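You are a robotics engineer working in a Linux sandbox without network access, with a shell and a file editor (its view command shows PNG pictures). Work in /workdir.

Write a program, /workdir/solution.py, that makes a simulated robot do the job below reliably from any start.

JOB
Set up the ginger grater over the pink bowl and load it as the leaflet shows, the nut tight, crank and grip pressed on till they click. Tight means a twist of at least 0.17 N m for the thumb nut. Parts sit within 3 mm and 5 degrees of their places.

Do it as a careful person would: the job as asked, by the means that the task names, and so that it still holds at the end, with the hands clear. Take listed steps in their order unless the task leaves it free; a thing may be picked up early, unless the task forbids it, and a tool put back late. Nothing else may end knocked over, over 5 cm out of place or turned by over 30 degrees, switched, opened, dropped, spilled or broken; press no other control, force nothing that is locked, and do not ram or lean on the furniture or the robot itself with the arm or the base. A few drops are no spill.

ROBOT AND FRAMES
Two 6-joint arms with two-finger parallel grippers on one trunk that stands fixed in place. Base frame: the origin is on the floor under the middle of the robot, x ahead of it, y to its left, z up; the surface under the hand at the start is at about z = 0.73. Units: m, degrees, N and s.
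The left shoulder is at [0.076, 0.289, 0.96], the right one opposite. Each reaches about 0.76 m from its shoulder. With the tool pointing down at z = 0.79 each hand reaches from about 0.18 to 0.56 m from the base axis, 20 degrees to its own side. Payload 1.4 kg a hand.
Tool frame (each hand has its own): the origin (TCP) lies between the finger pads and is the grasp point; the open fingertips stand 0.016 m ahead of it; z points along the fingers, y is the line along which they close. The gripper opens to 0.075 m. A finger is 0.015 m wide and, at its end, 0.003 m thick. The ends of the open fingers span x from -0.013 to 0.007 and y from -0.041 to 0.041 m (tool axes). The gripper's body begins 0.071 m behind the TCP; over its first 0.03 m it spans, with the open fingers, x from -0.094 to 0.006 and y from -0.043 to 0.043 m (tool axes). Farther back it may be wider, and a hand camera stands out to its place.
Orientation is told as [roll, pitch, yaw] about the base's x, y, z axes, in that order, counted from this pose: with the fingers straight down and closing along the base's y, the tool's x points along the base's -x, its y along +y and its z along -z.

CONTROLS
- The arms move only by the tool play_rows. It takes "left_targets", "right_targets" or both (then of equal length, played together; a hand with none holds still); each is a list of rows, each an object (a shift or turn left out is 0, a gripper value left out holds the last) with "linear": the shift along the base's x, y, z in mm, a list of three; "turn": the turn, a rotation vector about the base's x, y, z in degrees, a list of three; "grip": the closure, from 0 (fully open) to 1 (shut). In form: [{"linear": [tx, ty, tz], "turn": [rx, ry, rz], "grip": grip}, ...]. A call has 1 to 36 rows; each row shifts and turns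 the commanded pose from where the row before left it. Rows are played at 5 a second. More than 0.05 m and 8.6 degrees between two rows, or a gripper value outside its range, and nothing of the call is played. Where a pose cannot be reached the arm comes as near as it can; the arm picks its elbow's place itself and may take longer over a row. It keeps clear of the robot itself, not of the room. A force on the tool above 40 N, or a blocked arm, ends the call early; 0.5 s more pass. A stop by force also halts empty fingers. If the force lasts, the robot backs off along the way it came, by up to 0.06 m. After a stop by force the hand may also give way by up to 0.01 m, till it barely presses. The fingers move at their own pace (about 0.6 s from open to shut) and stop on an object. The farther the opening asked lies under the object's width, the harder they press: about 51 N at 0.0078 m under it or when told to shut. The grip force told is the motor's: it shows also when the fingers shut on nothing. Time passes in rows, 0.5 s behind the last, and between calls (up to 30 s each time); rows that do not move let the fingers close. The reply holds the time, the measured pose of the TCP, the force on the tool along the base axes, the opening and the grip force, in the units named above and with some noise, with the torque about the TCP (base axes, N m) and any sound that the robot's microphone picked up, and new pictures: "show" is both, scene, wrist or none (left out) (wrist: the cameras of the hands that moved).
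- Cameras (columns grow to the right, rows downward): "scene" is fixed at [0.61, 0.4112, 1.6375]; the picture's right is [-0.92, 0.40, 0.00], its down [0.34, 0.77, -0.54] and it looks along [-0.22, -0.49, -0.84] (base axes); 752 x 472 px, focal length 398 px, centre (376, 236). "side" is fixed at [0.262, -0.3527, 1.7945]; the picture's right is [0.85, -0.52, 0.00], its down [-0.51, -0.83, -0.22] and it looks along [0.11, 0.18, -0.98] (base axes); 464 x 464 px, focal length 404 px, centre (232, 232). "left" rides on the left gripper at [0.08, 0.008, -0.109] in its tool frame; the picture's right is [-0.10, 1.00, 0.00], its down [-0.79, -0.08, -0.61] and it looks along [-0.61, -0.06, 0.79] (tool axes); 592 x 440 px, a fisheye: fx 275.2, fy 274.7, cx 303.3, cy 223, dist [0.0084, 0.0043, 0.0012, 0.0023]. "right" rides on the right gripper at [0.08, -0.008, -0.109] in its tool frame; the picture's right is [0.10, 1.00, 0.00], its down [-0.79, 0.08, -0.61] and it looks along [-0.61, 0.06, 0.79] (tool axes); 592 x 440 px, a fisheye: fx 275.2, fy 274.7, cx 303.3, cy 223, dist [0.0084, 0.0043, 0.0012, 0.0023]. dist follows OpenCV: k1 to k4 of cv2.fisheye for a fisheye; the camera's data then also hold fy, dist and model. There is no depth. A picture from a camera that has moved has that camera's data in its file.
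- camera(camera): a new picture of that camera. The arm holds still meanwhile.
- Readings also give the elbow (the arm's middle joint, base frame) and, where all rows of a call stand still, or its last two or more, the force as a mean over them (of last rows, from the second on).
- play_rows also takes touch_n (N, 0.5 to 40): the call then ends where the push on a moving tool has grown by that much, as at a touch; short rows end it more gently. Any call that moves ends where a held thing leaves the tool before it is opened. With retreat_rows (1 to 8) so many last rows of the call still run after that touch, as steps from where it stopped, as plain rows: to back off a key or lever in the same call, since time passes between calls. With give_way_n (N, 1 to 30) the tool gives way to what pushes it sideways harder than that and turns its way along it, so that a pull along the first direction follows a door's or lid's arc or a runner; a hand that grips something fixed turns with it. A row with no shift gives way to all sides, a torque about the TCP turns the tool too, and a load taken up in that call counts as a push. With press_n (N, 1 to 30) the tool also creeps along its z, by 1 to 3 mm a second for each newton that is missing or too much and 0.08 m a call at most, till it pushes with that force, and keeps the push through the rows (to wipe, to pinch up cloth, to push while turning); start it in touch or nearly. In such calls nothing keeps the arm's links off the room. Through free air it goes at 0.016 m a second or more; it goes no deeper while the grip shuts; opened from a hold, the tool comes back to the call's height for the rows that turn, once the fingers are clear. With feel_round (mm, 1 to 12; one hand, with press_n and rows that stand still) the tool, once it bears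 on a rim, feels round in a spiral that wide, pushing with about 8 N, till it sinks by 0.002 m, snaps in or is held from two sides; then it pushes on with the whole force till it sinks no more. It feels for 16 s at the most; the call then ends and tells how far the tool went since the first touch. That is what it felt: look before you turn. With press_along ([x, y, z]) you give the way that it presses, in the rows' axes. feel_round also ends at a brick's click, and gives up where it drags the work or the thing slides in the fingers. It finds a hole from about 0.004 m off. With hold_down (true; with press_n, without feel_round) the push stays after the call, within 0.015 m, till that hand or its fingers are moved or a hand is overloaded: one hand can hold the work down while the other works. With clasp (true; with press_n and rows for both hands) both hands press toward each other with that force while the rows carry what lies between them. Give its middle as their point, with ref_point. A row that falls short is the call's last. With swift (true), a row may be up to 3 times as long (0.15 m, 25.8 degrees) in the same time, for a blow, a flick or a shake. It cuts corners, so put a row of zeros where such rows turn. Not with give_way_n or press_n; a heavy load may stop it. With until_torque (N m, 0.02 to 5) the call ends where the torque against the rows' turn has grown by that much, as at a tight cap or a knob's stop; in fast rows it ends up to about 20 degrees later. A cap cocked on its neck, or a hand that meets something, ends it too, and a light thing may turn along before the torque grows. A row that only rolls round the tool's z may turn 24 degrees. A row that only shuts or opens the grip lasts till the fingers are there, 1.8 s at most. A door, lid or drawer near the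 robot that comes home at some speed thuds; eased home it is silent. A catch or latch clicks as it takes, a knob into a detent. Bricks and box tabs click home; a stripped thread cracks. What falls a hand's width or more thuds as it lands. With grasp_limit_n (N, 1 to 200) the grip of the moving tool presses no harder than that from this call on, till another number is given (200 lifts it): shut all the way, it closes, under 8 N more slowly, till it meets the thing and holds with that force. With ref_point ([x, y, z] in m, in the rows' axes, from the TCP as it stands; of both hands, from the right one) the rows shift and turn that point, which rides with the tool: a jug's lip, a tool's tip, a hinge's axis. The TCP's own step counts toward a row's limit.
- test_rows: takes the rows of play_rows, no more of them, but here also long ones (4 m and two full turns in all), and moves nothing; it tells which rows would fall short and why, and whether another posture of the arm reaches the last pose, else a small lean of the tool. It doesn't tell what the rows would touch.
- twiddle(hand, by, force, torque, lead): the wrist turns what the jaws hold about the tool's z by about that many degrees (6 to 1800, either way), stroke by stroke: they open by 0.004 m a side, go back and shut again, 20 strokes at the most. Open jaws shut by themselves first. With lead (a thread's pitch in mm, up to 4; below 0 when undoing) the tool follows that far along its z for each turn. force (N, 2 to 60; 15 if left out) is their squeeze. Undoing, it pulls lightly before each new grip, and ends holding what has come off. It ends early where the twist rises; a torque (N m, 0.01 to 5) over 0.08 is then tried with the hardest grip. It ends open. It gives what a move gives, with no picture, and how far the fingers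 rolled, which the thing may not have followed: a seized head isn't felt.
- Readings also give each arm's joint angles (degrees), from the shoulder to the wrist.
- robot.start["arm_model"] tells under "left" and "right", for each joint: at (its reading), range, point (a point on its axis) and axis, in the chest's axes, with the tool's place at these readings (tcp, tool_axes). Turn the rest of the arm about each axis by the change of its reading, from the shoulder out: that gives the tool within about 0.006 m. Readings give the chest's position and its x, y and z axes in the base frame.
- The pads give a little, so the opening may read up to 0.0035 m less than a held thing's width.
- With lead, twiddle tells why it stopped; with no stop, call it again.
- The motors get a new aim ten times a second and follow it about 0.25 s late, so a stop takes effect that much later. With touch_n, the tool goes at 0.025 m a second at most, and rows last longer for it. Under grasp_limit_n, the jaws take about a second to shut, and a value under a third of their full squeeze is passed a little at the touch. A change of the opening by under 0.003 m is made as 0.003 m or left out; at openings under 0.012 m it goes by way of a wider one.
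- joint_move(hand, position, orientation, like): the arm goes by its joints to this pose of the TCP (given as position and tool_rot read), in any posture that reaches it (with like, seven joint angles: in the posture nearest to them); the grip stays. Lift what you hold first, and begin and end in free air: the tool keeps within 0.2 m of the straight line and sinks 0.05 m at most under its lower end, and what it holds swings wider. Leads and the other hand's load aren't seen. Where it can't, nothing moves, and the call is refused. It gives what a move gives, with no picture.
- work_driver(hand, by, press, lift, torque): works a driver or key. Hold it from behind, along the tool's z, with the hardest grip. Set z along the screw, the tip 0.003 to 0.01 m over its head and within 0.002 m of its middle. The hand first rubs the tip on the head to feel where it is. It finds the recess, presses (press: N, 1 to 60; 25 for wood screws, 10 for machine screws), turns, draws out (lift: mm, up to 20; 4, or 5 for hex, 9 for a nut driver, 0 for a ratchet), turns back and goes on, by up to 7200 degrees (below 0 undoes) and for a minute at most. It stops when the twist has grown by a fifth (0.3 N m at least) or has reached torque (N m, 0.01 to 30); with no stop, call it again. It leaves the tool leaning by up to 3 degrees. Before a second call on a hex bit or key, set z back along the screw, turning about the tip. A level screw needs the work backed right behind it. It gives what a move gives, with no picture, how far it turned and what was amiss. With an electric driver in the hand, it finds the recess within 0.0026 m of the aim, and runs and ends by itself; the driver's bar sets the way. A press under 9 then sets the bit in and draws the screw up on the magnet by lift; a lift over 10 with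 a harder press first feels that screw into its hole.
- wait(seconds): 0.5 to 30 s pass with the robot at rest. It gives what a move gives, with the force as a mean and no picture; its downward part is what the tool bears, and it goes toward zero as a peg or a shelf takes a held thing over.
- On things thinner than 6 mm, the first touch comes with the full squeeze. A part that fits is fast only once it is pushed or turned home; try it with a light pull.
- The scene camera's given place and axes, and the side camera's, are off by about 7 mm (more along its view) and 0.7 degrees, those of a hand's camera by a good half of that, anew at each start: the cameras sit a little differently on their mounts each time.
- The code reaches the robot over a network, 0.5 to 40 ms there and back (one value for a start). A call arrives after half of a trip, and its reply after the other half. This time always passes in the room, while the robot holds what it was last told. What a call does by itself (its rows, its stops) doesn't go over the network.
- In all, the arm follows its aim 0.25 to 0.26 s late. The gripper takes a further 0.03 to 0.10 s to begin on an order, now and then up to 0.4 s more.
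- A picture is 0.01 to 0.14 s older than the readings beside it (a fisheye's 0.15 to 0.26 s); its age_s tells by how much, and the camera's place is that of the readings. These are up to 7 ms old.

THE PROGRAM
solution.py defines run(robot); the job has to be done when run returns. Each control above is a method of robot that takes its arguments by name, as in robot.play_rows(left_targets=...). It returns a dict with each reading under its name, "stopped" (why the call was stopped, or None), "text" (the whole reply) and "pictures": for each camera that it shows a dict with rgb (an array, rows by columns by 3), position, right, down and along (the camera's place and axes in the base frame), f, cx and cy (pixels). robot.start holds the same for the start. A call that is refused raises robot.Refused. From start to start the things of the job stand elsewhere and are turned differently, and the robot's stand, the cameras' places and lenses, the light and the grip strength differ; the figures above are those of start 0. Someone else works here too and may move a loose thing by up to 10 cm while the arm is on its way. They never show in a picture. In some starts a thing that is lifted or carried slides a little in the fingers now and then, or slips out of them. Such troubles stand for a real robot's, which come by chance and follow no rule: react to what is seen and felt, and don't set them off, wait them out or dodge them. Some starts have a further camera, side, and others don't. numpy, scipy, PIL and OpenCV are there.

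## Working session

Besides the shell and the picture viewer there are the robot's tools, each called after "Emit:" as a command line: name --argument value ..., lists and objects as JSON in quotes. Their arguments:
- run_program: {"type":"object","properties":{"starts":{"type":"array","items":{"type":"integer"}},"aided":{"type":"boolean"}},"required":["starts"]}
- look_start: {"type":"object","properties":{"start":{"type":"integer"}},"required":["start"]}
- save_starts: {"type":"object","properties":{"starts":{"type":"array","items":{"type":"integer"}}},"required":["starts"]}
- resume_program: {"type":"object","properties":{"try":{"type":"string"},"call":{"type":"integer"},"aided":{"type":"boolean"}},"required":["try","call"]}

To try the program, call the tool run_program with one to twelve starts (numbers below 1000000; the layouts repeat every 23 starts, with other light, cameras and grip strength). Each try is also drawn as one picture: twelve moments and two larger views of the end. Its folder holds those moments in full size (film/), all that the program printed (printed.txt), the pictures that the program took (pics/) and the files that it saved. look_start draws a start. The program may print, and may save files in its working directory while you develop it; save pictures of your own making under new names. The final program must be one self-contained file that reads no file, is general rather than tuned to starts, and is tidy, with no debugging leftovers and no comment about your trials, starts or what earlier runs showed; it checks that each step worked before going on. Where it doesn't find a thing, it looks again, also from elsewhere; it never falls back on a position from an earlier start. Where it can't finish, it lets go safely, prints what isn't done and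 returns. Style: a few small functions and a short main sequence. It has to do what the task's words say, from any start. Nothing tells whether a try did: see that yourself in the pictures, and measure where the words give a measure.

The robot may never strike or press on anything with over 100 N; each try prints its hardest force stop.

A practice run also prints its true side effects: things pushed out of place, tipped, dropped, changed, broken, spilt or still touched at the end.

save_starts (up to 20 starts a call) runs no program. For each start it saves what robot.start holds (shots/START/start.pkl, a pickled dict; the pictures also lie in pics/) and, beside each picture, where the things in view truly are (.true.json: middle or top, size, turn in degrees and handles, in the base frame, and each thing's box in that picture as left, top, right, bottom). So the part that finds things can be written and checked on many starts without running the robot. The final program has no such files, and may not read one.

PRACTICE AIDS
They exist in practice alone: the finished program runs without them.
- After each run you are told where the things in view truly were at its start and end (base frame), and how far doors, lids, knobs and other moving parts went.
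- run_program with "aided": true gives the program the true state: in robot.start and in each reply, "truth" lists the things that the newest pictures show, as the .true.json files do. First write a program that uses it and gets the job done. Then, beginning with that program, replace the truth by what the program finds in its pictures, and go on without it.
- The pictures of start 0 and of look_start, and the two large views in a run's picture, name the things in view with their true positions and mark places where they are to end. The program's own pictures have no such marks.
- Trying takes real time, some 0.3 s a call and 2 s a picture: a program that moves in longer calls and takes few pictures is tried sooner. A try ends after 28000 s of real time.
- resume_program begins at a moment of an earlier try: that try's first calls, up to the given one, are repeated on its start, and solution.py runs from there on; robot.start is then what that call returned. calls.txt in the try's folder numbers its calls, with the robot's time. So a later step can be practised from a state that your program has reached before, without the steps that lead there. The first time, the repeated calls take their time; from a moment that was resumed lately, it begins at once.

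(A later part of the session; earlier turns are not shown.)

```bash
cd /workdir; cat src/76_base.py src/77_nut.py src/78_crank.py src/80_job.py
```

```text
# ---------------------------------------------------------------- dragging the base to where both arms can work on it

DRAG_WAYS, DRAG_STEPS = np.exp(1j * np.radians(np.arange(0, 360, 20))), np.arange(15.0, 166, 15)
FRICTION_RADIUS = 90


def flat(points):
    """Points on the table as complex numbers."""
    return points[..., 0] + 1j * points[..., 1]


def off_site(spot, heading):
    """Under 1 where every step of the job is in reach."""
    yaw = wrap(np.degrees(np.angle(heading)) + 108 - 0.08 * spot.imag)
    return (((spot.real - 405) / 75) ** 4 + ((spot.imag + 15) / 135) ** 4 + (yaw / 17) ** 4) ** 0.25


def drags_from(spot, heading):
    """The spots and headings that the base goes through, by start, post, direction of pull and step."""
    lever = (heading[:, None] * flat(POSTS))[:, :, None, None] / DRAG_WAYS[:, None]
    angle = 2 * np.arctan(np.tan(np.angle(lever) / 2) * np.exp(-abs(lever) * DRAG_STEPS / FRICTION_RADIUS ** 2))
    return np.broadcast_arrays(spot[:, None, None, None] + np.outer(DRAG_WAYS, DRAG_STEPS),
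                               heading[:, None, None, None] * np.exp(1j * (angle - np.angle(lever))))


def base_gaps(things, spot, heading, front=100):
    """The gap between the base, which may be taken to reach farther at its crank end, and each thing."""
    gaps = []
    for thing in things:
        points = np.unique((flat(at(thing.pose, thing.kind.skin)) / 8).round()) * 8
        local = (points[abs(points - points.mean()) >= np.median(abs(points - points.mean()))] - spot[..., None]) / heading[..., None]
        gaps.append(np.maximum(np.maximum(local.real - front, -local.real - 100), abs(local.imag) - 70).min(-1))
    return np.stack(gaps, -1)


def plan_drags(world):
    """Few and short drags, each a post and a path, that bring the base on site; and the things that are in the way just now."""
    things = [world.cradle, world.drum] + [t for t in world.loose if t not in (world.base, world.drum)]
    spot, heading = flat(world.base.pose[None, :3, 3]), flat(world.base.pose[None, :3, 0])
    margins, tolls = np.minimum(base_gaps(things, spot, heading) - 3, 22), np.array([9, 9] + [1.3] * (len(things) - 2))
    effort, hit, plans, best = np.zeros(1), np.zeros((1, len(things)), bool), [[]], (np.inf,)
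    for depth in range(7):
        cramped, off = hit | (base_gaps(things, spot, heading, 165) < np.where(tolls < 9, 22, margins)), off_site(spot, heading)
        totals = effort + cramped @ tolls + off + 20 * np.maximum(off - (0.7 if depth else 1), 0)
        if totals.min() < best[0]:
            best = totals.min(), plans[totals.argmin()], cramped[totals.argmin()]
        if best[0] < effort.min() + 1.5:
            break
        spots, headings = drags_from(spot, heading)
        corners = spots[..., None] + headings[..., None] * (95 + 65j, 95 - 65j, -95 + 65j, -95 - 65j)
        posts = spots + headings * flat(POSTS)[:, None, None]
        risks = (np.maximum(-on_top(world, np.stack([corners.real, corners.imag], -1)) - 10, 0)
                 + np.maximum(np.hypot(posts.real - 60, abs(posts.imag) - 300) - 580, 0) / 10 + np.maximum(270 - posts.real, 0) / 10)
        efforts = effort[:, None, None, None] + 1 + (DRAG_STEPS / 200) ** 2 + risks.cumsum(-1) / 10
        hits = hit[:, None, None, None] | np.logical_or.accumulate(base_gaps(things, spots, headings) < margins, -2)
        order = np.argsort((efforts + hits @ tolls + 0.6 * off_site(spots, headings)).ravel())[:20000]
        cells = (spots.ravel()[order] / 25).round() + 100 * (np.angle(headings.ravel()[order]) * 4).round()
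        kept = np.unravel_index(order[np.sort(np.unique(cells, return_index=True)[1])[:200]], spots.shape)
        plans = [plans[i] + [(post, spots[i, post, way, :step + 1], headings[i, post, way, :step + 1])] for i, post, way, step in zip(*kept)]
        spot, heading, effort, hit = spots[kept], headings[kept], efforts[kept], hits[kept]
    _, drags, cramped = best
    in_the_way = (base_gaps(things, *drags[0][1:]) < margins).any(0) if drags else cramped
    return drags, list(itertools.compress(things[2:], in_the_way[2:]))


def haul(arm, moves, way):
    """Takes the tool along a level path, leaning on the arm's springs as hard as the base's friction calls for."""
    start, force = arm.pose, 9 * way
    for move in [*moves, moves[-1] + 8 * unit(moves[-1])]:
        goal = arm.joints_for(shift(*move) @ start)
        for _ in range(14):
            drive({arm: goal + arm.strain(goal, force)}, 0.2)
            lag = (move + (start - arm.pose)[:3, 3]) * (1, 1, 0)
            if norm(force) > 32:
                raise Setback("the base does not slide")
            force = force + 0.1 * lag
            if norm(lag) < 11:
                break


def drag(world, post, spots, headings):
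    base, kind = world.base, POST_HOLDS[post]
    moves = at(on_table(spots.real, spots.imag, np.angle(headings, deg=True)), [POSTS[post]])[:, 0] - at(base.pose, POSTS[post])
    moves[:, 2], way = 0, unit([spots[-1].real - base.pose[0, 3], spots[-1].imag - base.pose[1, 3], 0])
    costs = {arm: grasp_costs(arm, base, [base.pose, shift(*moves[-1]) @ base.pose], (0, 0, 0), 24, 20 * way, kind).max(0)[0]
             - 6 * abs((base.pose @ kind.grasps)[:, :3, 1] @ way) for arm in world.arms}
    arm = min(costs, key=lambda arm: costs[arm].min())
    if np.isinf(costs[arm].min()):
        raise Setback("no grasp suits the base")
    rest(arm.other)
    take_hold(arm, base, shift(z=-2.5) @ kind.grasps[costs[arm].argmin()], kind.widths[0])
    try:
        haul(arm, moves, way)
        lay_down(base, on_table(spots[-1].real, spots[-1].imag, np.angle(headings[-1], deg=True)), 15)
    finally:
        let_go(arm)


def shadowed(world):
    """The parts that will be hard to pick up once the grater stands on its base."""
    parts = [t for t in world.loose if t is not world.base]
    costs = {t: lifting_cost(t, *parts) for t in parts if t.kind in (CRANK, GRIP, HOPPER, GINGER, PUSHER)}
    world.base.shape = TOWER
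    things = [t for t in costs if lifting_cost(t, *parts) >= costs[t] + 2]
    world.base.shape = BASE.shape
    return things


def site_base(world):
    for _ in range(20):
        locate(world.base)
        drags, in_the_way = plan_drags(world)
        path = [world.base.pose, *(on_table(s.real, s.imag, np.angle(h, deg=True)) for _, *way in drags for s, h in zip(*way))]
        world.kept = np.array([*path, path[-1] @ shift(90), path[-1] @ shift(-40)])
        if in_the_way := in_the_way or not drags and shadowed(world):
            clear_away(in_the_way[0])
        elif drags:
            drag(world, *drags[0])
        else:
            return
    raise Setback("the base does not get to where both arms reach it")


# ---------------------------------------------------------------- the thumb nut

UPRIGHT = NUT.grasps[:, 2, 2] < -0.999


def free_arc(arm, seat, grasp):
    """The longest clockwise run of turns, from the nut's seat, that the hand can make round it."""
    angles = np.arange(0, -720, -5)
    joints = arm.joints_for(seat.pose @ turn("z", angles) @ grasp)
    hand, bowl = hand_balls(arm.links(joints)[-1], 31), arm.world.bowl
    free = (slack(joints) > 5) & (gap_to(obstacles(arm.world, seat.thing), *hand) > 2) & (gap_to([(bowl.shape, bowl.pose)], *hand) > 8)
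    runs = [[angle for angle, _ in run] for good, run in itertools.groupby(zip(angles, free), lambda pair: pair[1]) if good]
    return max(runs, key=len, default=[0])


def twist(arm, axis, angle, push, stride=8):
    """Turns the tool clockwise round the z of a pose, and pushes down that z meanwhile. Tells the twist in N m that is left on it."""
    angles = np.linspace(0, -angle, 2 + int(abs(angle) / stride))
    goals = arm.joints_for(axis @ turn("z", angles) @ inv(axis) @ arm.pose)
    play({arm: goals + arm.strain(goals, -push * axis[:3, 2])})
    return (arm.aim - arm.read)[5] * STIFFNESS[5] / 1000


def start_nut(arm, seat):
    """Sets the held nut on the stud and turns it till a light pull no longer lifts it."""
    for _ in range(4):
        arc = free_arc(arm, seat, inv(seat.thing.place))
        seat.fold = seat.fold @ turn("z", arc[0])
        travel(arm, arm.joints_for(seat.over(seat.depth + 16)))
        enter(arm, seat, seat.depth - 4)
        rest(arm.other)
        twist(arm, seat.pose, arc[0] - arc[-1], 4)
        drive({arm: arm.read})
        if slide(arm, seat.up, 7, 2) < 4:
            return seat.thing.hang_on(seat.host)
        glide(arm, shift(z=10) @ arm.pose)
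    raise Setback("the nut does not catch its thread")


def regrip_nut(arm, seat, angle, squeeze):
    drive({arm: arm.read})
    set_jaws(arm, 32)
    tool = seat.pose @ shift(z=1.5) @ turn("z", angle) @ NUT.grasps[UPRIGHT][0]
    twist(arm, seat.pose, wrap(yaw_of(arm.pose) - yaw_of(tool) + 90) - 90, 0)
    settle(arm, tool, 1.2, 3)
    set_jaws(arm, 0, squeeze)
    if arm.width < 20:
        raise Setback("the fingers missed the nut")


def tighten(arm, seat):
    """Runs the nut down with a grip that slips before the thread suffers, and then measures the twist.
    The wrist's own friction adds up to 0.2 N m to what is measured."""
    arc, twists = free_arc(arm, seat, NUT.grasps[UPRIGHT][0]), [0, 0]
    if not arm.busy:
        take_hold(arm, seat.thing, inv(seat.thing.pose) @ seat.pose @ shift(z=1.5) @ turn("z", arc[0]) @ NUT.grasps[UPRIGHT][0], 24.2)
    for stroke in range(2800 // max(arc[0] - arc[-1] - 8, 25)):
        regrip_nut(arm, seat, arc[0], 35)
        if stroke % 8 == 7:
            look(arm, seat.host)
        if twist(arm, seat.pose, arc[0] - arc[-1] - 5 * (stroke % 3), 0) > 0.17:
            regrip_nut(arm, seat, arc[0], 200)
            twists.append(0)
            for _ in itertools.takewhile(lambda _: twists[-1] < 0.48, arc[1:]):
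                twists[-1] = max(twists[-1], twist(arm, seat.pose, 5, 0))
            if twists[-1] >= 0.48 or min(twists[-3:]) > 0.37:
                return
    raise Setback("the nut does not get tight")


def fit_nut(world):
    seat = Seat(world.nut, world.base, shift(60, -52.1, 22.4), 9.3, handicap=np.where(UPRIGHT, 0, np.inf))
    arm = seat.arm = max(world.arms, key=lambda arm: len(free_arc(arm, seat, NUT.grasps[UPRIGHT][0])))
    if not world.nut.fitted:
        start_nut(fetch(world.nut, seat.costs), seat)
    tighten(arm, seat)
    let_go(arm)
    confirm(seat)


# ---------------------------------------------------------------- the drum, the crank and its grip

DRUM_PLACE = shift(-2.8, 0, 52.3) @ turn("y", -90)
CRANK_PLACE = shift(z=-44.6) @ turn("x", 180) @ turn("z", -90)
GRIP_PLACE = shift(56, 0, 14)


def fit_drum(world):
    """Slides the drum in, rolled as far as the arm's reach calls for."""
    seats = [Seat(world.drum, world.housing, DRUM_PLACE @ turn("z", -roll), 70, push=6, clear=38, mouth=-25, short=10, arm=world.left)
             for roll in (0, 9, 18, 27)]
    lifting = np.minimum(grasp_costs(world.left, world.drum, [world.drum.pose], LIFT)[0], 20)
    fit_part(min(seats, key=lambda seat: (lifting + seat.costs(world.left)).min() + seats.index(seat) / 3))


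def back_drum(world, angle=0):
    """Takes hold of the drum with the left hand, and keeps it pushed into the housing."""
    arm, drum, way = world.left, world.drum, -world.drum.pose[:3, 2]
    take_hold(arm, drum, *best_grasp(arm, drum, DRUM, (8 if angle else 28) * way, angle))
    drive({arm: arm.read})
    slide(arm, way, 20, 6)
    drive({arm: arm.read + arm.strain(arm.read, 3 * way)})
    drum.put(world.housing, DRUM_PLACE @ turn("z", yaw_of(inv(DRUM_PLACE) @ drum.place)), spread(0.6, 0.6, 1.5, 1, 1, 3))
    world.housing.loosen(spread(0.7, 1))


def press_crank(arm, crank):
    """Presses the hub on with the fingertips, while the other hand pushes back, till it clicks."""
    world, way = arm.world, -crank.pose[:3, 2]
    touch, _ = best_grasp(arm, crank, HUB_PRESS, 25 * way)
    set_jaws(arm, 0)
    travel(arm, arm.joints_for(crank.pose @ shift(z=35) @ touch))
    for height in (15, 0, -3):
        look(arm, world.housing, crank)
        glide(arm, crank.pose @ shift(z=height) @ touch)
    settle(arm, crank.pose @ shift(z=-3) @ touch)
    slide(arm, way, 15, 2)
    starts = {each: each.read for each in world.arms}
    for force in itertools.takewhile(lambda _: not world.clicked, range(5, 36, 3)):
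        pushes = {arm: force * way, arm.other: -(force + 4) * way}
        drive({each: start + each.strain(start, pushes[each]) for each, start in starts.items()}, 0.1)
    drive({arm: starts[arm], arm.other: starts[arm.other] + arm.other.strain(starts[arm.other], -3 * way)}, 0.15)
    glide(arm, shift(*-40 * way) @ arm.pose)


def fit_crank(world):
    hub_hidden = np.where(CRANK.grasps[:, 0, 0] > 0, 20, 0)
    seat = Seat(world.crank, world.drum, CRANK_PLACE, 13.9, push=3, short=14, handicap=hub_hidden, arm=world.right)
    if not world.crank.fitted:
        later = Seat(world.grip, world.drum, CRANK_PLACE @ GRIP_PLACE, 16, short=8, arm=world.right)
        fetch(world.grip, later.costs, pick_up=False)
        carry_to(fetch(world.crank, seat.costs), seat)
        world.clicked = False
    if not world.left.busy:
        back_drum(world)
    if not world.crank.fitted:
        insert(world.right, seat)
    if not world.clicked:
        press_crank(world.right, world.crank)
        confirm(seat)
    if not world.clicked:
        raise Setback("the crank does not click")


def fit_grip(world):
    """Slides the grip on its pin, and squeezes it home with the jaws across it and the crank."""
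    arm, grip = world.right, world.grip
    seat = Seat(grip, world.crank, GRIP_PLACE, 16, push=3, short=8, arm=arm)
    if not grip.fitted:
        world.clicked = False
        fit_part(seat)
    if not world.clicked:
        take_hold(arm, grip, *best_grasp(arm, grip, GRIP_CLAMP))
        let_go(arm)
        confirm(seat)
    if not world.clicked:
        raise Setback("the grip does not click")


def crank_angle(world):
    """Finds how the drum is turned. Tells how far it has to go on clockwise till the crank hangs down."""
    arm, drum, crank = world.right, world.drum, world.crank
    point_camera(arm, crank.pose[:3, 3], [crank], crank.pose[:3, :2].T, 170)
    view = photograph(arm)
    observe(view, world.housing, world.column, world.base)
    group = [(t.shape, inv(crank.pose) @ t.pose) for t in (crank, world.grip) if t.fitted]
    guesses = {angle: inv(view.camera.pose) @ drum.pose @ turn("z", angle) @ crank.place for angle in range(-180, 180, 6)}
    merits = {angle: fit(view, group, guess, spread(2, 2, 2, 1, 1, 2), guess).merit for angle, guess in guesses.items()}
    drum.put(world.housing, drum.place @ turn("z", max(merits, key=merits.get)), spread(0.5, 0.5, 1.5, 0.5, 0.5, 5))
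    if observe(view, crank).score < SEEN:
        raise Setback("the crank is not seen on its shaft")
    return yaw_of(inv(crank.pose) @ turn("y", 90))


def hang_crank(world):
    """Turns the drum till the crank hangs straight down, and leaves it pushed home."""
    for stroke in range(9):
        if world.left.busy:
            let_go(world.left)
        angle = np.clip(crank_angle(world), -25, 25)
        if stroke and abs(angle) < 2.5:
            return
        back_drum(world, angle)
        twist(world.left, world.drum.pose, angle, 4, 4)
    raise Setback("the crank does not hang straight down")


# ---------------------------------------------------------------- the job

def steps(w):
    """The steps in the leaflet's order, each a name, a function and its argument."""
    return [("finding the parts", survey, w),
            ("setting the base in reach", site_base, w),
            ("bowl", fit_part, Seat(w.bowl, w.base, shift(-39, 0, 15.7), 3, push=2)),
            ("column", fit_part, Seat(w.column, w.base, shift(60, -11, 15.2), 15.8)),
            ("thumb nut", fit_nut, w),
            ("housing", fit_part, Seat(w.housing, w.column, shift(-5.5, 11, 52), 18)),
            ("drum", fit_drum, w),
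            ("crank", fit_crank, w),
            ("grip", fit_grip, w),
            ("letting the crank hang", hang_crank, w),
            ("hopper", fit_part, Seat(w.hopper, w.housing, shift(-1.5, 0, 83.6), 13.4, push=7)),
            ("first ginger", fit_part, Seat(w.ginger, w.hopper, shift(13.5, 0, -7), 63, push=0, short=42)),
            ("second ginger", fit_part, Seat(w.second_ginger, w.hopper, shift(-13.5, 0, -7), 63, push=0, short=42)),
            ("pusher", fit_part, Seat(w.pusher, w.hopper, shift(z=29), 27, push=2))]


def free_hands(arms):
    """Puts down what the hands carry, and lets go of what they hold."""
    for arm in arms:
        with contextlib.suppress(Setback):
            if arm.held:
                put_aside(arm, free_spots(arm.held))
            elif arm.busy:
                let_go(arm)


def attempt(world, name, step, argument):
    """Tries a step a few times, and tells whether it worked. The drum stays held while the crank stands out sideways."""
    for _ in range(8):
        try:
            step(argument)
            return True
        except (Setback, world.robot.Refused) as trouble:
            print(f"{name}: {trouble}")
            free_hands([world.right] if name in ("crank", "grip") and world.crank.fitted else world.arms)
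    return False


def run(robot):
    world = World(robot)
    left = [name for name, *_ in itertools.dropwhile(lambda step: attempt(world, *step), steps(world))]
    free_hands(world.arms)
    for arm in world.arms:
        with contextlib.suppress(Setback):
            rest(arm)
    print("Not done: " + ", ".join(left) if left else "The grater is set up and loaded.")
```

```bash
cd /workdir; cat dev/build.py dev/m.py dev/hooks.py; cat L S T dev/F
```

```text
"""build.py [dev main] [run snap]"""
import glob,sys,pickle,base64,zlib
src=''.join(open(f).read() for f in sorted(glob.glob('/workdir/src/[0-9]*.py')))
if len(sys.argv)>1:
    res=None
    if len(sys.argv)>2:
        d=glob.glob(f'/workdir/runs/{sys.argv[2]}')[0]; n,b=pickle.load(open(d+'/rec.pkl','rb'))[1][sys.argv[3]]
        res=(n,base64.b64encode(zlib.compress(b)).decode(),int(sys.argv[3])); print('resume',d,'call',n)
    src+=f'\n_RESUME={res!r}\n'+open('/workdir/dev/hooks.py').read()+open(f'/workdir/dev/{sys.argv[1]}.py').read()
open('/workdir/solution.py','w').write(src.rstrip()+'\n'); compile(src,'s','exec')

_pd=plan_drags
def plan_drags(w):
    r=_pd(w); log('plan',w.base.pose[:2,3],yaw_of(w.base.pose),*[(p,round(s[-1].real),round(s[-1].imag),round(np.angle(h[-1],deg=True))) for p,s,h in r[0]],r[1]); return r
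_attempt,_steps=attempt,steps
_STOP=None
def attempt(w,name,step,arg):
    log('STEP',name); ok=_attempt(w,name,step,arg)
    if step is survey: log(*[f'{t.name[:4]} {t.known:.1f}/{t.lead:.2f}' for t in w.loose])
    if not ok: snap(w,'x')
    if ok: snap(w,str([s[0] for s in _steps(w)].index(name)))
    return ok and name!=_STOP
def steps(w):
    _D.world=w
    if _RESUME: restore(w,_RESUME[1])
    return _steps(w)[_RESUME[2]+1 if _RESUME else 0:]
run=harness(run)

# ================= dev hooks
import pickle as _pk, time as _tm, base64 as _b64, zlib as _zl, traceback as _tb
np.set_printoptions(precision=1,suppress=True,linewidth=200)
class _D: hauling=0; was=set(); last=-99; moves=[]; n=0; k=0; depth=0; rec=[]; truth={}; f=None; world=None; snaps={}; t0=_tm.process_time()
def _s(a):
    if isinstance(a,Thing): return a.name
    if isinstance(a,Arm): return a.side
    if isinstance(a,(float,np.floating)): return f'{a:.2f}'
    if isinstance(a,np.ndarray): return str(to_step(a) if a.shape==(4,4) else a if a.size<9 and a.dtype!=complex else '..').replace('  ',' ').replace('  ',' ')
    if isinstance(a,(list,tuple)): return '('+' '.join(map(_s,a))+')' if len(a)<7 else '..'
    return str(a) if isinstance(a,(str,int,bool,np.bool_,np.integer,type(None),Exception)) else '_'
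def log(*a):
    _D.f.write(f'{_D.n:4d} '+' '*_D.depth+' '.join(map(_s,a))+'\n'); _D.f.flush()
class _Spy:
    def __init__(s,r): s.r=r; s.start=r.start; s.Refused=r.Refused; s.keep(r.start)
    def keep(s,r):
        for t in r.get('truth') or []:
            old=[np.subtract(t['centre'],u['centre'])*1000 for u in _D.truth.get(t['name'],[])]
            held=[_NAMES[a.held.name] for a in _D.world.arms if a.held] if _D.world else []
            held+=['grater base']*_D.hauling
            if old and 'ginger' not in t['name'] and t['name'] not in held and t['name'] not in _D.was and norm(min(old,key=norm))>2.3: log('MOVED',t['name'],min(old,key=norm))
            (_D.was.add if t['name'] in held else _D.was.discard)(t['name'])
        for t in r.get('truth') or []: _D.truth[t['name']]=[u for u in r['truth'] if u['name']==t['name']]
        _D.now=r.get('truth') or []
    def __getattr__(s,k):
        def f(**kw):
            _D.n+=1; r=getattr(s.r,k)(**kw); s.keep(r); _D.k+=k=='camera'
            x=[l for l in r['text'].split('\n') if l and not l.startswith(('left_','right_','chest','t:','left joints','right joints'))]
            if k not in('camera','test_rows') and (x or r['stopped']) and (_D.n>_D.last+12 or 'reach' not in r['text']): _D.last=_D.n; log('!!',k,str(r['stopped']),' | '.join(x).replace('hand out of reach, approached as far as the arm can','').replace('(1 is at the shoulder)',''))
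            return r
        return f
_o={}
def _trace(name,result=False):
    g=globals().get(name)
    if g is None: return
    _o[name]=g
    def f(*a,**k):
        log('>',name,*a); _D.depth+=1
        try:
            r=g(*a,**k)
            if result: log('=',r)
            return r
        except Setback as e:
            if not hasattr(e,'told'): e.told=1; log('SETBACK',e)
            raise
        finally: _D.depth-=1
    globals()[name]=f
_NAMES=dict(base='grater base',bowl='catch bowl',column='grater column',housing='drum housing',drum='grating drum',hopper='feed hopper',ginger='ginger chunk',second_ginger='ginger chunk',pusher='pusher',nut='thumb nut',crank='grater crank',grip='crank grip',cradle='drum cradle',leaflet='leaflet')
def _shape_name(s,w): return 'FINGER' if s is FINGER else 'PALM' if s is PALM else next(t.name for t in w.things if t.shape is s)
_vi=View.__init__
def _vinit(s,*a): _vi(s,*a); s.k=_D.k
View.__init__=_vinit
_drive=drive
def drive(aims,*a,**k):
    b={x:(x.aim,x.read) for x in aims}; _drive(aims,*a,**k)
    for x in aims: _D.moves.append((_D.n,x.side,*b[x],x.aim,x.read,x.world.reply['t']))
_observe=observe
def observe(view,thing,*a,**k):
    w=thing.world; g=inv(view.camera.pose)@thing.pose; sl=thing.slopes_from(view.camera); S=sl@w.doubt@sl.T
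    bl=[(_shape_name(s,w),p) for s,p in blockers_for(view.camera.pose,[thing],w.arms)]
    r=_observe(view,thing,*a,**k); d=to_step(inv(g)@r.pose); cam=getattr(view.camera.parent,'side','scene')
    if not a: _D.rec.append(dict(n=_D.n,k=view.k,cam=cam,name=thing.name,guess=g,pose=r.pose,score=r.score,support=r.support,doubt=S,blockers=bl))
    e=[thing.middle-np.array(t['centre'])*1000 for t in _D.now if t['name']==_NAMES.get(thing.name)]
    log('grp' if a else 'see',cam[0],thing,r.score,int(r.support),'d',d,'sd',np.sqrt(abs(np.diag(S)))[:3].max(),*(['err',min(e,key=norm)] if e else []))
    return r
def true_pose(thing,t):
    mid=shift(*np.array(t['centre'])*1000); n=thing.name; R=thing.rests[0].copy(); z=R[2,3]; R[:3,3]=0
    P=mid@turn('z',t['yaw']+dict(drum=180,grip=180).get(n,0))@R@shift(*-thing.shape.middle); P[2,3]=TABLE+z
    return P
def from_truth(w):
    for th in w.things:
        ts=_D.truth.get(_NAMES[th.name]); i=int(th.name=='second_ginger')
        if ts and len(ts)>i and not th.known: th.put(w,true_pose(th,ts[i]),spread(2,2,.3,.5,.5,3)); th.known=2.; th.lead=1.
def snap(w,tag):
    ix={id(f):i for i,f in enumerate(w.frames)}
    st=[{k:(ix.get(id(v),-1) if k=='parent' else v) for k,v in f.__dict__.items() if k=='parent' or isinstance(v,(np.ndarray,np.floating,float,bool,int,np.bool_))} for f in w.frames]
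    _D.snaps[tag]=(_D.n,_pk.dumps((st,w.doubt,{k:v for k,v in w.__dict__.items() if isinstance(v,np.ndarray) and k!='doubt'}))); log('SNAP',tag,'cpu',_tm.process_time()-_D.t0,'t',w.reply['t'])
def restore(w,blob):
    st,w.doubt,more=_pk.loads(_zl.decompress(_b64.b64decode(blob))); w.__dict__.update(more)
    for f,d in zip(w.frames,st):
        f.__dict__.update(d); f.parent=w if d['parent']<0 else w.frames[d['parent']]
    for a in w.arms: a.lens=photograph(a)
def harness(body):
    def run(robot):
        _D.f=open('log.txt','w'); _D.n=_RESUME[0] if _RESUME else 0
        try: body(_Spy(robot))
        except Exception as e: log('CRASH',e if isinstance(e,Setback) else _tb.format_exc()); print('CRASH',repr(e)[:200])
        finally: log('END cpu',_tm.process_time()-_D.t0); _pk.dump((_D.rec,_D.snaps,_D.moves,_D.k),open('rec.pkl','wb'))
    return run
for _n in 'take_hold pick let_go fetch enter insert travel set_jaws confirm frame_mouth inspect find scan set_down press_crank drag clear_away put_aside start_nut tighten back_drum lose rake'.split(): _trace(_n)
for _n in 'twist crank_angle'.split(): _trace(_n,True)
_haul0=haul
def haul(arm,moves,way):
    _D.hauling=1; p=arm.pose
    try: _haul0(arm,moves,way)
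    finally: _D.hauling=0; log('hauled',(arm.pose-p)[:3,3],'of',moves[-1],'align',abs(arm.pose[:3,1]@way),'w',arm.width,'F',wrench(arm)[:3])
_slide=slide
def slide(arm,way,length,push,*a,**k):
    r=_slide(arm,way,length,push,*a,**k); log('slid',r,'of',length,'F',wrench(arm)[:3]@way); return r
_miss=Seat.miss.fget
def _lmiss(s):
    m=_miss(s)
    if getattr(_D,'mn',0)!=_D.n: log('miss',m)
    _D.mn=_D.n; return m
Seat.miss=property(_lmiss)
def wrench(a):
    T=links(a.side,a.read)[-1]; J=np.kron(np.eye(2),T[:3,:3])@joint_slopes(a.side,a.read); J[:3]=np.degrees(J[:3])
    return np.linalg.solve(J.T,STIFFNESS*(a.aim-a.read))/np.repeat([1,100],3)
#!/bin/bash
# L run [from [to]] : compact log
awk -v a=${2:-0} -v b=${3:-99999} '!($1+0>0) || ($1>=a && $1<=b)' /workdir/runs/$1*/log.txt | grep -v "${X:-> travel\|set_jaws\|> bring\|> take_hold\|> insert}" | sed 's/  */ /g; s/\[ /[/g; s/ \]/]/g' | cut -c1-${C:-150}
#!/bin/bash
X='> travel\|set_jaws\|> bring\|> take_hold\|> insert\|see \|grp \|> scan\|> find\|> frame_m\|> confirm'"${Y:+\\|$Y}" /workdir/L "$@"
#!/bin/bash
Y='miss\|> twist\| = \|> let_go\|> inspect\|> fetch\|> put_aside\|SNAP\|STEP finding'"${Y:+\\|$Y}" C=${C:-110} /workdir/S "$@"
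#!/bin/bash
cd /workdir/dev; export OMP_NUM_THREADS=1 OPENBLAS_NUM_THREADS=1
echo ${@:-$(seq 0 22)} | xargs -n1 -P2 python3 fake.py 2>&1 | grep -v "^ *[~^]*$" | tail -30 | cut -c1-260
```

```bash
cd /workdir; cat dev/fake.py dev/t_find.py dev/sub.py
```

```text
"""Offline: an ideal robot and ideal sight, to test the planning on all layouts."""
exec(open('t_lay.py').read().split("if __name__")[0])
exec(open('m.py').read().split('_attempt,_steps')[0])
G=globals()
def _play(paths,**o):
    for a,p in paths.items():
        assert np.isfinite(p).all()
        a.aim=p[-1]; a.read=np.clip(p[-1],LOWEST-1,HIGHEST+1); a.correct(0); _D.n+=1
        if slack(p[-1])<-1: log('LIMIT',a,p[-1])
def _jaws(a,width,squeeze=200): a.width=float(min(width,75)) if width else a.want; _D.n+=1
def _take(a,th,g,width): a.want=width; _th(a,th,g,width)
_th=take_hold
def _inspect(th):
    w,spot=th.world,th.middle
    arm=min(w.arms,key=lambda arm:(arm.busy,norm(spot-SHOULDER[arm.side]))); rest(arm.other)
    point_camera(arm,spot,[th],unit(w.chance.normal(EYE[:2,:3],0.5)),150+norm(th.shape.half)); th.known=3.; th.lead=1.
def _slide2(a,way,length,push,stride=4):
    if (length,push)==(16,2): length=5
    if (length,push)==(35,2): length=26
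    if (length,push) in((7,2),(15,2)): return 0.
    if (length,push)==(20,6): length=1
    if push and a.held and length>4 and push!=1: length-=4*(push!=2)
    drive({a:a.joints_for(shift(*way*length)@a.pose)}); return length
def _haul(a,moves,way):
    for m in moves[-1:]: drive({a:a.joints_for(shift(*m)@a.pose)})
def _twist(a,axis,angle,push,stride=8):
    _o['twist'](a,axis,angle,0,stride); _D.tw=getattr(_D,'tw',0)+max(angle,0); return 1. if _D.tw>300 else 0.
_pc=press_crank
def _press(a,c): a.want=0; a.world.clicked=True; _pc(a,c)
_bg=best_grasp
def _best(a,th,kind,*p):
    if kind is GRIP_CLAMP: a.world.clicked=True
    return _bg(a,th,kind,*p)
def _angle(w):
    point_camera(w.right,w.crank.pose[:3,3],[w.crank],w.crank.pose[:3,:2].T,170)
    a=yaw_of(inv(w.crank.pose)@turn('y',90)); w.drum.place=w.drum.place@turn('z',-a); _D.ca=getattr(_D,'ca',0)+1
    return (28,-28,0)[(_D.ca-1)%3]
def _survey(w):
    for a in w.arms: rest(a)
G.update(play=_play,set_jaws=_jaws,take_hold=_take,inspect=_inspect,slide=_slide2,haul=_haul,twist=_twist,press_crank=_press,best_grasp=_best,crank_angle=_angle,survey=_survey,look=lambda *a:True)
def one(i,seed=0):
    w=full(i); w.chance=np.random.default_rng(seed); _D.f=open(f'/tmp/fake{i}.txt','w'); _D.n=0; _D.tw=0; _D.ca=0; _D.depth=0; t0=time.time(); out=[]
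    for name,step,arg in steps(w):
        log('STEP',name)
        for k in range(3):
            try: step(arg); break
            except Setback as e:
                out.append(f'{name}: {e}'); free_hands([w.right] if name in ("crank","grip") and w.crank.fitted else w.arms)
        else: out.append('FAILED'); break
    L=open(f'/tmp/fake{i}.txt').read()
    print(i,'calls',_D.n,'drags',L.count('> drag'),'downs',L.count('> set_down'),'lim',L.count('LIMIT'),'site',w.base.pose[:2,3].round(),yaw_of(w.base.pose).round(),f'{time.time()-t0:.0f}s',list(dict.fromkeys(out)),flush=True)
    return w
if __name__=='__main__':
    for i in map(int,sys.argv[1:]): one(i,int(os.environ.get('SEED',0)))
exec(open("t_plan.py").read().split("if __name__")[0])
import layouts
for s in (0,3,8,9,12,15):
    P=[p for p in pics(f'010_start{s}') if p['cam'] in('left','right')]
    r=R(); r.start=pickle.load(open(f'../shots/{s}/start.pkl','rb')); r.start['truth']=layouts.truth(s); _D.truth={}; w=World(_Spy(r)); t0=time.time()
    for p in P:
        a=getattr(w,p['cam']); w.reply=p['read']; [b.follow() for b in w.arms]; v=View(p,a.camera)
        if not hasattr(a,'lens'): calibrate_camera.__globals__['photograph']=lambda a:v; calibrate_camera(a)
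        scan(v)
    o=[]
    for t in w.things:
        ts=_D.truth.get(_NAMES[t.name])
        if t is w.cradle: continue
        if not ts or not t.known: o.append(f'{t.name[:4]} {t.known:.2f} ?'); continue
        G=min((true_pose(t,u) for u in ts),key=lambda G:norm(G[:3,3]-t.pose[:3,3]))
        o.append(f"{t.name[:4]} {t.known:.2f} {norm(at(G,t.shape.middle)-t.middle):.0f}/{min(norm(to_step(inv(G)@t.pose@f)[3:]) for f in t.kind.folds):.0f}")
    print(s,round(time.time()-t0),' | '.join(o))
import glob
def sub(f,a,b):
    f=glob.glob(f'/workdir/src/{f}*')[0] if f[0].isdigit() else '/workdir/dev/'+f
    s=open(f).read(); assert s.count(a)==1,(f,s.count(a),a); open(f,'w').write(s.replace(a,b))
def redef(f,name,code):
    import re
    f=glob.glob(f'/workdir/src/{f}*')[0]; s=open(f).read()
    m=re.search(r'^(def|class) '+name+r'\b.*?\n\n\n',s,re.S|re.M); assert m,name
    open(f,'w').write(s[:m.start()]+(code.strip('\n')+'\n\n\n' if code.strip() else '')+s[m.end():])
```

```bash
cd /workdir/dev; sed -i 's/look=lambda \*a:True)/look=lambda *a:True,make_sure=lambda *a:None)/' fake.py; ./F; python3 build.py m
```

```text
11 calls 469 drags 2 downs 3 lim 0 site [424.  18.] -105.0 28s ['grip: the right hand cannot get at the grip']
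12 calls 440 drags 1 downs 2 lim 0 site [370. -86.] -111.0 27s ['grip: the right hand cannot get at the grip']
13 calls 499 drags 3 downs 4 lim 0 site [371. -30.] -109.0 29s ['grip: the right hand cannot get at the grip']
14 calls 503 drags 1 downs 5 lim 0 site [370.  35.] -100.0 30s ['grip: the right hand cannot get at the grip']
15 calls 525 drags 1 downs 6 lim 0 site [425.  12.] -113.0 35s ['grip: the right hand cannot get at the grip']
16 calls 517 drags 4 downs 4 lim 0 site [411. -12.] -105.0 33s ['grip: the right hand cannot get at the grip']
17 calls 504 drags 4 downs 4 lim 0 site [387.  65.] -94.0 36s ['grip: the right hand cannot get at the grip']
18 calls 521 drags 6 downs 3 lim 0 site [412.   0.] -120.0 38s ['grip: the right hand cannot get at the grip']
Traceback (most recent call last):
  File "/workdir/dev/fake.py", line 54, in <module>
    for i in map(int,sys.argv[1:]): one(i,int(os.environ.get('SEED',0)))
  File "/workdir/dev/fake.py", line 46, in one
    try: step(arg); break
  File "/tmp/_lib.py", line 1688, in site_base
    clear_away(in_the_way[0])
  File "<string>", line 41, in f
  File "/tmp/_lib.py", line 1495, in clear_away
    put_aside(fetch(thing, lambda arm: grasp_costs(arm, thing, spots[:60], LIFT).min((0, 1), initial=np.inf)), spots)
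  File "<string>", line 41, in f
  File "/tmp/_lib.py", line 1468, in fetch
    rake(nearest_arm(thing), thing)
  File "<string>", line 41, in f
  File "/tmp/_lib.py", line 1449, in rake
    set_jaws(arm, 0)
  File "/workdir/dev/fake.py", line 10, in _jaws
    def _jaws(a,width,squeeze=200): a.width=float(min(width,75)) if width else a.want; _D.n+=1
AttributeError: 'Arm' object has no attribute 'want'
19 calls 520 drags 2 downs 6 lim 0 site [375. -74.] -107.0 34s ['grip: the right hand cannot get at the grip']
21 calls 438 drags 1 downs 2 lim 0 site [453.  51.] -107.0 28s ['grip: the right hand cannot get at the grip']
22 calls 487 drags 3 downs 3 lim 0 site [430. -48.] -115.0 25s ['grip: the right hand cannot get at the grip']
```

```bash
cd /workdir/dev; python3 - <<'E'
from sub import *
sub('30','pinch((0, 0, 7), bite=6, lean=90))])','pinch((0, 0, 8), bite=6, lean=90))])')
sub('fake.py',"else a.want;","else getattr(a,'want',0);")
E
./F; grep -l rake /tmp/fake*.txt; cat t_dbg.py
```

```text
1 calls 460 drags 2 downs 2 lim 0 site [371.  33.] -98.0 23s []
0 calls 497 drags 2 downs 4 lim 0 site [425. -39.] -108.0 36s []
2 calls 434 drags 4 downs 0 lim 0 site [352. -28.] -111.0 21s []
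4 calls 479 drags 2 downs 3 lim 0 site [378.  24.] -109.0 27s []
3 calls 533 drags 3 downs 5 lim 0 site [480. -87.] -123.0 60s []
5 calls 453 drags 1 downs 2 lim 0 site [442.  66.] -95.0 23s []
6 calls 462 drags 3 downs 2 lim 0 site [369.  43.] -97.0 22s []
7 calls 460 drags 2 downs 2 lim 0 site [429.  23.] -101.0 25s []
8 calls 36 drags 4 downs 1 lim 0 site [ 550. -266.] 4.0 13s ['setting the base in reach: no grasp suits the base', 'FAILED']
10 calls 463 drags 2 downs 2 lim 0 site [415. -28.] -110.0 25s []
9 calls 673 drags 4 downs 9 lim 0 site [442.  30.] -99.0 40s []
11 calls 480 drags 2 downs 3 lim 0 site [424.  18.] -105.0 25s []
12 calls 454 drags 1 downs 2 lim 0 site [370. -86.] -111.0 24s []
13 calls 512 drags 3 downs 4 lim 0 site [371. -30.] -109.0 28s []
14 calls 512 drags 1 downs 5 lim 0 site [370.  35.] -100.0 28s []
15 calls 535 drags 1 downs 6 lim 0 site [425.  12.] -113.0 33s []
16 calls 524 drags 4 downs 4 lim 0 site [411. -12.] -105.0 30s []
17 calls 514 drags 4 downs 4 lim 0 site [387.  65.] -94.0 35s []
18 calls 532 drags 6 downs 3 lim 0 site [412.   0.] -120.0 39s []
19 calls 533 drags 2 downs 6 lim 0 site [375. -74.] -107.0 38s []
20 calls 525 drags 1 downs 5 lim 0 site [433. -23.] -113.0 36s []
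21 calls 448 drags 1 downs 2 lim 0 site [453.  51.] -107.0 29s []
22 calls 502 drags 3 downs 3 lim 0 site [430. -48.] -115.0 42s []
/tmp/fake20.txt
/tmp/fake9.txt
exec(open("/workdir/dev/t_plan.py").read().split("if __name__")[0])
import zlib,base64
def state(run,tag,n=None):
    d=glob.glob(f'../runs/{run}')[0]; R_=pickle.load(open(d+'/rec.pkl','rb')); w=world(int(d.split('start')[1])%23)
    globals()['photograph']=lambda a:a.lens
    restore(w,base64.b64encode(zlib.compress(R_[1][tag][1])))
    for m in R_[2] if n else []:
        if m[0]<=n: a=getattr(w,m[1]); a.aim,a.read=m[4],m[5]; a.correct(0)
    return w,R_
def why(a,th,tool,width):
    w=a.world; j=a.joints_for(tool); c,r=arm_balls(a,j,width); out=[]
    for nm,pl in [('trunk',(TRUNK,EYE))]+[(t.name,(t.shape,t.pose)) for t in w.things if t is not th and t.known]:
        g=gap_to([pl],c[:,None],r); 
        if g.min()<8: out.append((nm,round(float(g.min()),1),at(inv(tool),c[g.argmin()]).round().tolist()))
    print(j.round(),'slack',slack(j).round(1),out,'fence',fence_gap(w,c,r).round())
def whynot(a,t,k=None,pose=None,n=3,spare=24):
    k=k or t.kind; tools=((t.pose if pose is None else pose)@k.folds)[:,None]@k.grasps
    j=a.joints_for(tools); ok=(slack(j)>2)&(tools[...,2,2]<.1); print('reach',ok.sum(),'sound',(ok&sound_grasps(k)).sum()); ok&=sound_grasps(k)
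    if not ok.any(): return
    wd=opening(np.broadcast_to(k.widths,ok.shape)[ok],spare); g=elbow_room(a,t,j[ok],wd)
    for b in np.argsort(-g)[:n]: print('  gap',g[b].round(1),wd[b],tools[ok][b][2,:3].round(2),end=' '); why(a,t,tools[ok][b],wd[b])
```

```bash
cd /workdir/dev; grep -v "travel\|set_jaws\|find\|miss" /tmp/fake8.txt | cut -c1-150 | head -20; for i in 9 20; do echo; grep "plan\|rake\|clear_away\|STEP\|set_down" /tmp/fake$i.txt | cut -c1-130 | head -24; done; python3 - <<'E'
import layouts,numpy as np
for i in range(23):
    print(i,' '.join(f"{t['name'].split()[-1][:4]}{int(t['centre'][0]*1000)},{int(t['centre'][1]*1000)}" for t in layouts.truth(i) if t['name'].split()[-1] in('base','drum','crank','grip')))
E
```

```text
   2 STEP setting the base in reach
   3 plan [ 587. -201.] 44.00 (1 550 -266 4) (0 607 -314 -25) (1 572 -285 -39) (1 512 -181 -77) (1 478 -152 -102) (nut)
   3 > clear_away nut
   3  > fetch nut _
   4   > pick right nut [ 0. 0. 22. 173.9 46.6 -0. ] 24.20
   4    > take_hold right nut [ 0. 0. 22. 173.9 46.6 -0. ] 24.20
  12  > put_aside right ..
  12   > set_down right [ 369.8 -102.2 730.  0.  0. 136.5]
  18    > let_go right _
  22 plan [ 587. -201.] 44.00 (1 550 -266 4) (0 592 -281 -11) (1 500 -204 -36) (0 569 -262 -52) (1 539 -210 -74) (1 481 -162 -115) ()
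  22 > drag _ 1 .. ..
  22  > take_hold right base [ 56.1 -48.2 32. 58. 140. -15.5] 5.80
  30  > let_go right
  34 plan [ 549.5 -266. ] 3.86 (0 618 -324 -30) (1 566 -233 -48) (1 474 -156 -111) ()
  34 > drag _ 0 .. ..
  34  SETBACK no grasp suits the base
  35 plan [ 549.5 -266. ] 3.86 (0 618 -324 -30) (1 566 -233 -48) (1 474 -156 -111) ()
  35 > drag _ 0 .. ..
  35  SETBACK no grasp suits the base
  36 plan [ 549.5 -266. ] 3.86 (0 618 -324 -30) (1 566 -233 -48) (1 474 -156 -111) ()

   0 STEP finding the parts
   2 STEP setting the base in reach
   3 plan [479. 54.] 15.00 (0 513 25 -5) (1 471 40 -19) (0 487 -48 -57) (1 442 30 -99) ()
  15 plan [513.5 25.1] -5.12 (1 471 40 -19) (0 487 -48 -57) (1 442 30 -99) ()
  31 plan [471.2 40.5] -18.66 (0 487 -48 -57) (1 442 30 -99) (housing)
  31 > clear_away housing
  42   > set_down right [ 553.3 -205.1 730.  0.  0. 25. ]
  54 plan [471.2 40.5] -18.66 (0 487 -48 -57) (1 442 30 -99) ()
  67 plan [486.8 -48.2] -57.39 (1 442 30 -99) ()
  80 plan [441.8 29.8] -99.17 ()
  80 > clear_away crank
  82   > rake right crank
  90   > rake right crank
  96   > rake right crank
 102   > rake right crank
 110   > rake right crank
 124   > set_down right [ 405.5 -196.2 743. 84.4 -40.5 -48. ]
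 136 plan [441.8 29.8] -99.17 ()
 136 > clear_away hopper
 147   > set_down right [563.6 -41.2 730. 0. 0. 108. ]
 159 plan [441.8 29.8] -99.17 ()
 159 > clear_away hopper
 169   > set_down right [548. -71.6 730. 0. 0. -91.3]
 181 plan [441.8 29.8] -99.17 ()

   0 STEP finding the parts
   2 STEP setting the base in reach
   3 plan [478. -23.] -99.00 (1 433 -23 -113) ()
  15 plan [433. -23.] -112.66 ()
  15 > clear_away crank
  17   > rake left crank
  34   > set_down right [ 597.3 -95.9 743. 26. -117.7 -119.6]
  45 plan [433. -23.] -112.66 ()
  45 > clear_away crank
  54   > set_down right [ 606.9 -114.4 743. 22.5 -120.1 -121.6]
  64 plan [433. -23.] -112.66 ()
  64 STEP bowl
  89 STEP column
 117 STEP thumb nut
 180 STEP housing
 205 STEP drum
 233 STEP crank
 237  > clear_away hopper [ 674. -348. 730. 0. 0. 0.] [ 593. -354. 730. 0. 0. 0.]
 248    > set_down right [ 549.6 -218.5 730.  0.  0. -172.7]
 304 STEP grip
 340 STEP letting the crank hang
 379 STEP hopper
 405 STEP first ginger
 415  > set_down left [366.4 141.3 730. 0. 0. -57.6]
0 base462,-10 drum365,166 cran435,-243 grip386,-411
1 base328,68 drum388,370 cran426,-129 grip427,-364
2 base379,-70 drum272,166 cran412,-394 grip342,-457
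3 base529,-121 drum386,140 cran492,-318 grip553,-474
4 base313,-30 drum253,185 cran338,-396 grip243,-423
5 base484,81 drum299,235 cran463,-488 grip311,6
6 base476,113 drum304,282 cran300,-219 grip486,-259
7 base459,-43 drum462,228 cran425,-419 grip366,-302
8 base587,-201 drum480,32 cran509,-415 grip418,-476
9 base479,54 drum422,237 cran774,-304 grip555,-297
10 base395,-21 drum287,225 cran608,-412 grip584,-40
11 base423,-41 drum310,150 cran419,-390 grip370,-254
12 base314,-65 drum393,210 cran507,-408 grip403,-567
13 base372,-73 drum402,154 cran376,-292 grip231,-269
14 base378,79 drum242,312 cran502,-70 grip209,-234
15 base438,86 drum740,228 cran260,-179 grip183,-261
16 base484,-47 drum400,175 cran586,-595 grip558,-270
17 base580,55 drum399,312 cran363,56 grip370,-81
18 base567,38 drum300,147 cran330,-65 grip514,-404
19 base422,-44 drum312,133 cran347,-164 grip462,-336
20 base478,-23 drum367,224 cran644,18 grip674,-348
21 base552,15 drum306,158 cran641,-295 grip379,-183
22 base512,19 drum365,291 cran341,50 grip559,-386
```

```bash
cd /workdir/dev; cat > t_8.py <<'E'
exec(open('fake.py').read().split("if __name__=='__main__'")[0])
exec(open('t_dbg.py').read().split('\n',1)[1])
w=one(8)
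for P in (w.base.pose,on_table(618,-324,-30)):
    whynot(w.right,w.base,POST_HOLDS[0],P)
print(w.table[ConvexHull(w.table).vertices].round().tolist()[::3])
w=full(15)
for a in w.arms: rest(a)
print('grip15',w.grip.middle,yaw_of(w.grip.pose@inv(w.grip.rests[0])))
whynot(w.right,w.grip)
w.pusher.known=0
whynot(w.right,w.grip); print(lifting_cost(w.grip))
E
python3 t_8.py; cat t_lay.py | head -30
```

```text
8 calls 36 drags 4 downs 1 lim 0 site [ 550. -266.] 4.0 12s ['setting the base in reach: no grasp suits the base', 'FAILED']
reach 38 sound 28
  gap 40.0 32 [-0.5  0.  -0.9] [ 7. 56. 74. 20. -2.  3.] slack 50.5 [] fence 126.0
  gap 40.0 32 [-0.3  0.  -0.9] [ 7. 66. 51. 43. -1.  3.] slack 27.0 [] fence 116.0
  gap 40.0 32 [-0.5  0.  -0.9] [  6.  56.  74.  21.   6. -11.] slack 49.7 [] fence 123.0
reach 6 sound 0
[[314.0, -171.0], [677.0, -492.0], [670.0, 41.0], [645.0, 81.0], [440.0, 232.0], [431.0, 229.0], [366.0, 119.0]]
grip15 [ 183.  -261.   742.3] 157.0
reach 390 sound 390
  gap -7.6 49 [ 0.5  0.  -0.8] [ -3.  39. 132.  39.  10.  17.] slack 32.6 [('trunk', 4.0, [84.0, -0.0, -113.0]), ('pusher', -7.6, [-80.0, -29.0, -73.0])] fence 134.0
  gap -7.6 49 [ 0.5  0.  -0.8] [ -3.  39. 132.  39.  10.  17.] slack 32.6 [('trunk', 4.0, [84.0, -0.0, -113.0]), ('pusher', -7.6, [-80.0, -29.0, -73.0])] fence 134.0
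  gap -10.5 49 [ 0.7  0.  -0.8] [ -4.  48. 123.  48.  12.  14.] slack 37.8 [('pusher', -10.5, [-80.0, -29.0, -73.0])] fence 103.0
reach 390 sound 390
  gap 4.0 49 [ 0.5  0.  -0.8] [ -3.  39. 132.  39.  10.  17.] slack 32.6 [('trunk', 4.0, [84.0, -0.0, -113.0])] fence 134.0
  gap 4.0 49 [ 0.5  0.  -0.8] [ -3.  39. 132.  39.  10.  17.] slack 32.6 [('trunk', 4.0, [84.0, -0.0, -113.0])] fence 134.0
  gap -3.8 49 [ 0.7  0.  -0.8] [ -4.  48. 123.  48.  12.  14.] slack 37.8 [] fence 103.0
3.8223414615366194
exec(open('t_dbg.py').read())
def draw(w,i,extra=(),S=.27):
    im=np.full((200,330,3),255,np.uint8); f=lambda p:np.c_[165-p[:,1]*S,222-p[:,0]*S].astype(np.int32)
    cv2.polylines(im,[cv2.convexHull(f(w.table))],True,(200,200,200))
    for t in layouts.truth(i):
        if t['name'] not in _NAMES.values() or t['name']=='leaflet':
            cv2.fillPoly(im,[f(at(on_table(*np.array(t['centre'][:2])*1000,t['yaw']),np.array([(1,1,0),(1,-1,0),(-1,-1,0),(-1,1,0)])*t['size']*500))],(255,200,150))
    for t in w.things:
        cv2.polylines(im,[cv2.convexHull(f(at(t.pose,t.shape.corners)))],True,(0,140,0) if t is w.cradle else (0,0,200))
        if t not in (w.base,w.cradle): cv2.putText(im,t.name[:3],tuple(f(t.middle[None]+(0,30,0))[0].tolist()),0,.33,(0,0,0))
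    for P,c in [(w.base.pose,(0,0,200))]+[(P,(255,0,0)) for P in extra]:
        cv2.polylines(im,[cv2.convexHull(f(at(P,BASE.shape.corners)))],True,c)
        for q in f(at(P,[(60,30,0),(60,-52,0)])): cv2.circle(im,tuple(q.tolist()),2,c,-1)
    cv2.drawMarker(im,tuple(f(np.array([(380,50)]))[0].tolist()),(0,0,0),0,6)
    cv2.putText(im,str(i),(2,14),0,.5,(0,0,0)); im[0]=0; im[:,0]=0; return im
def full(i):
    w=world(i); w.cradle.put(w,w.drum.pose@inv(CRADLED),spread(0)); w.cradle.known=1.; w.table=np.vstack([at(t.pose,t.shape.corners)[:,:2] for t in w.things if t.known]); return w
if __name__=='__main__': sheet([draw(full(i),i) for i in range(23)],4)
```

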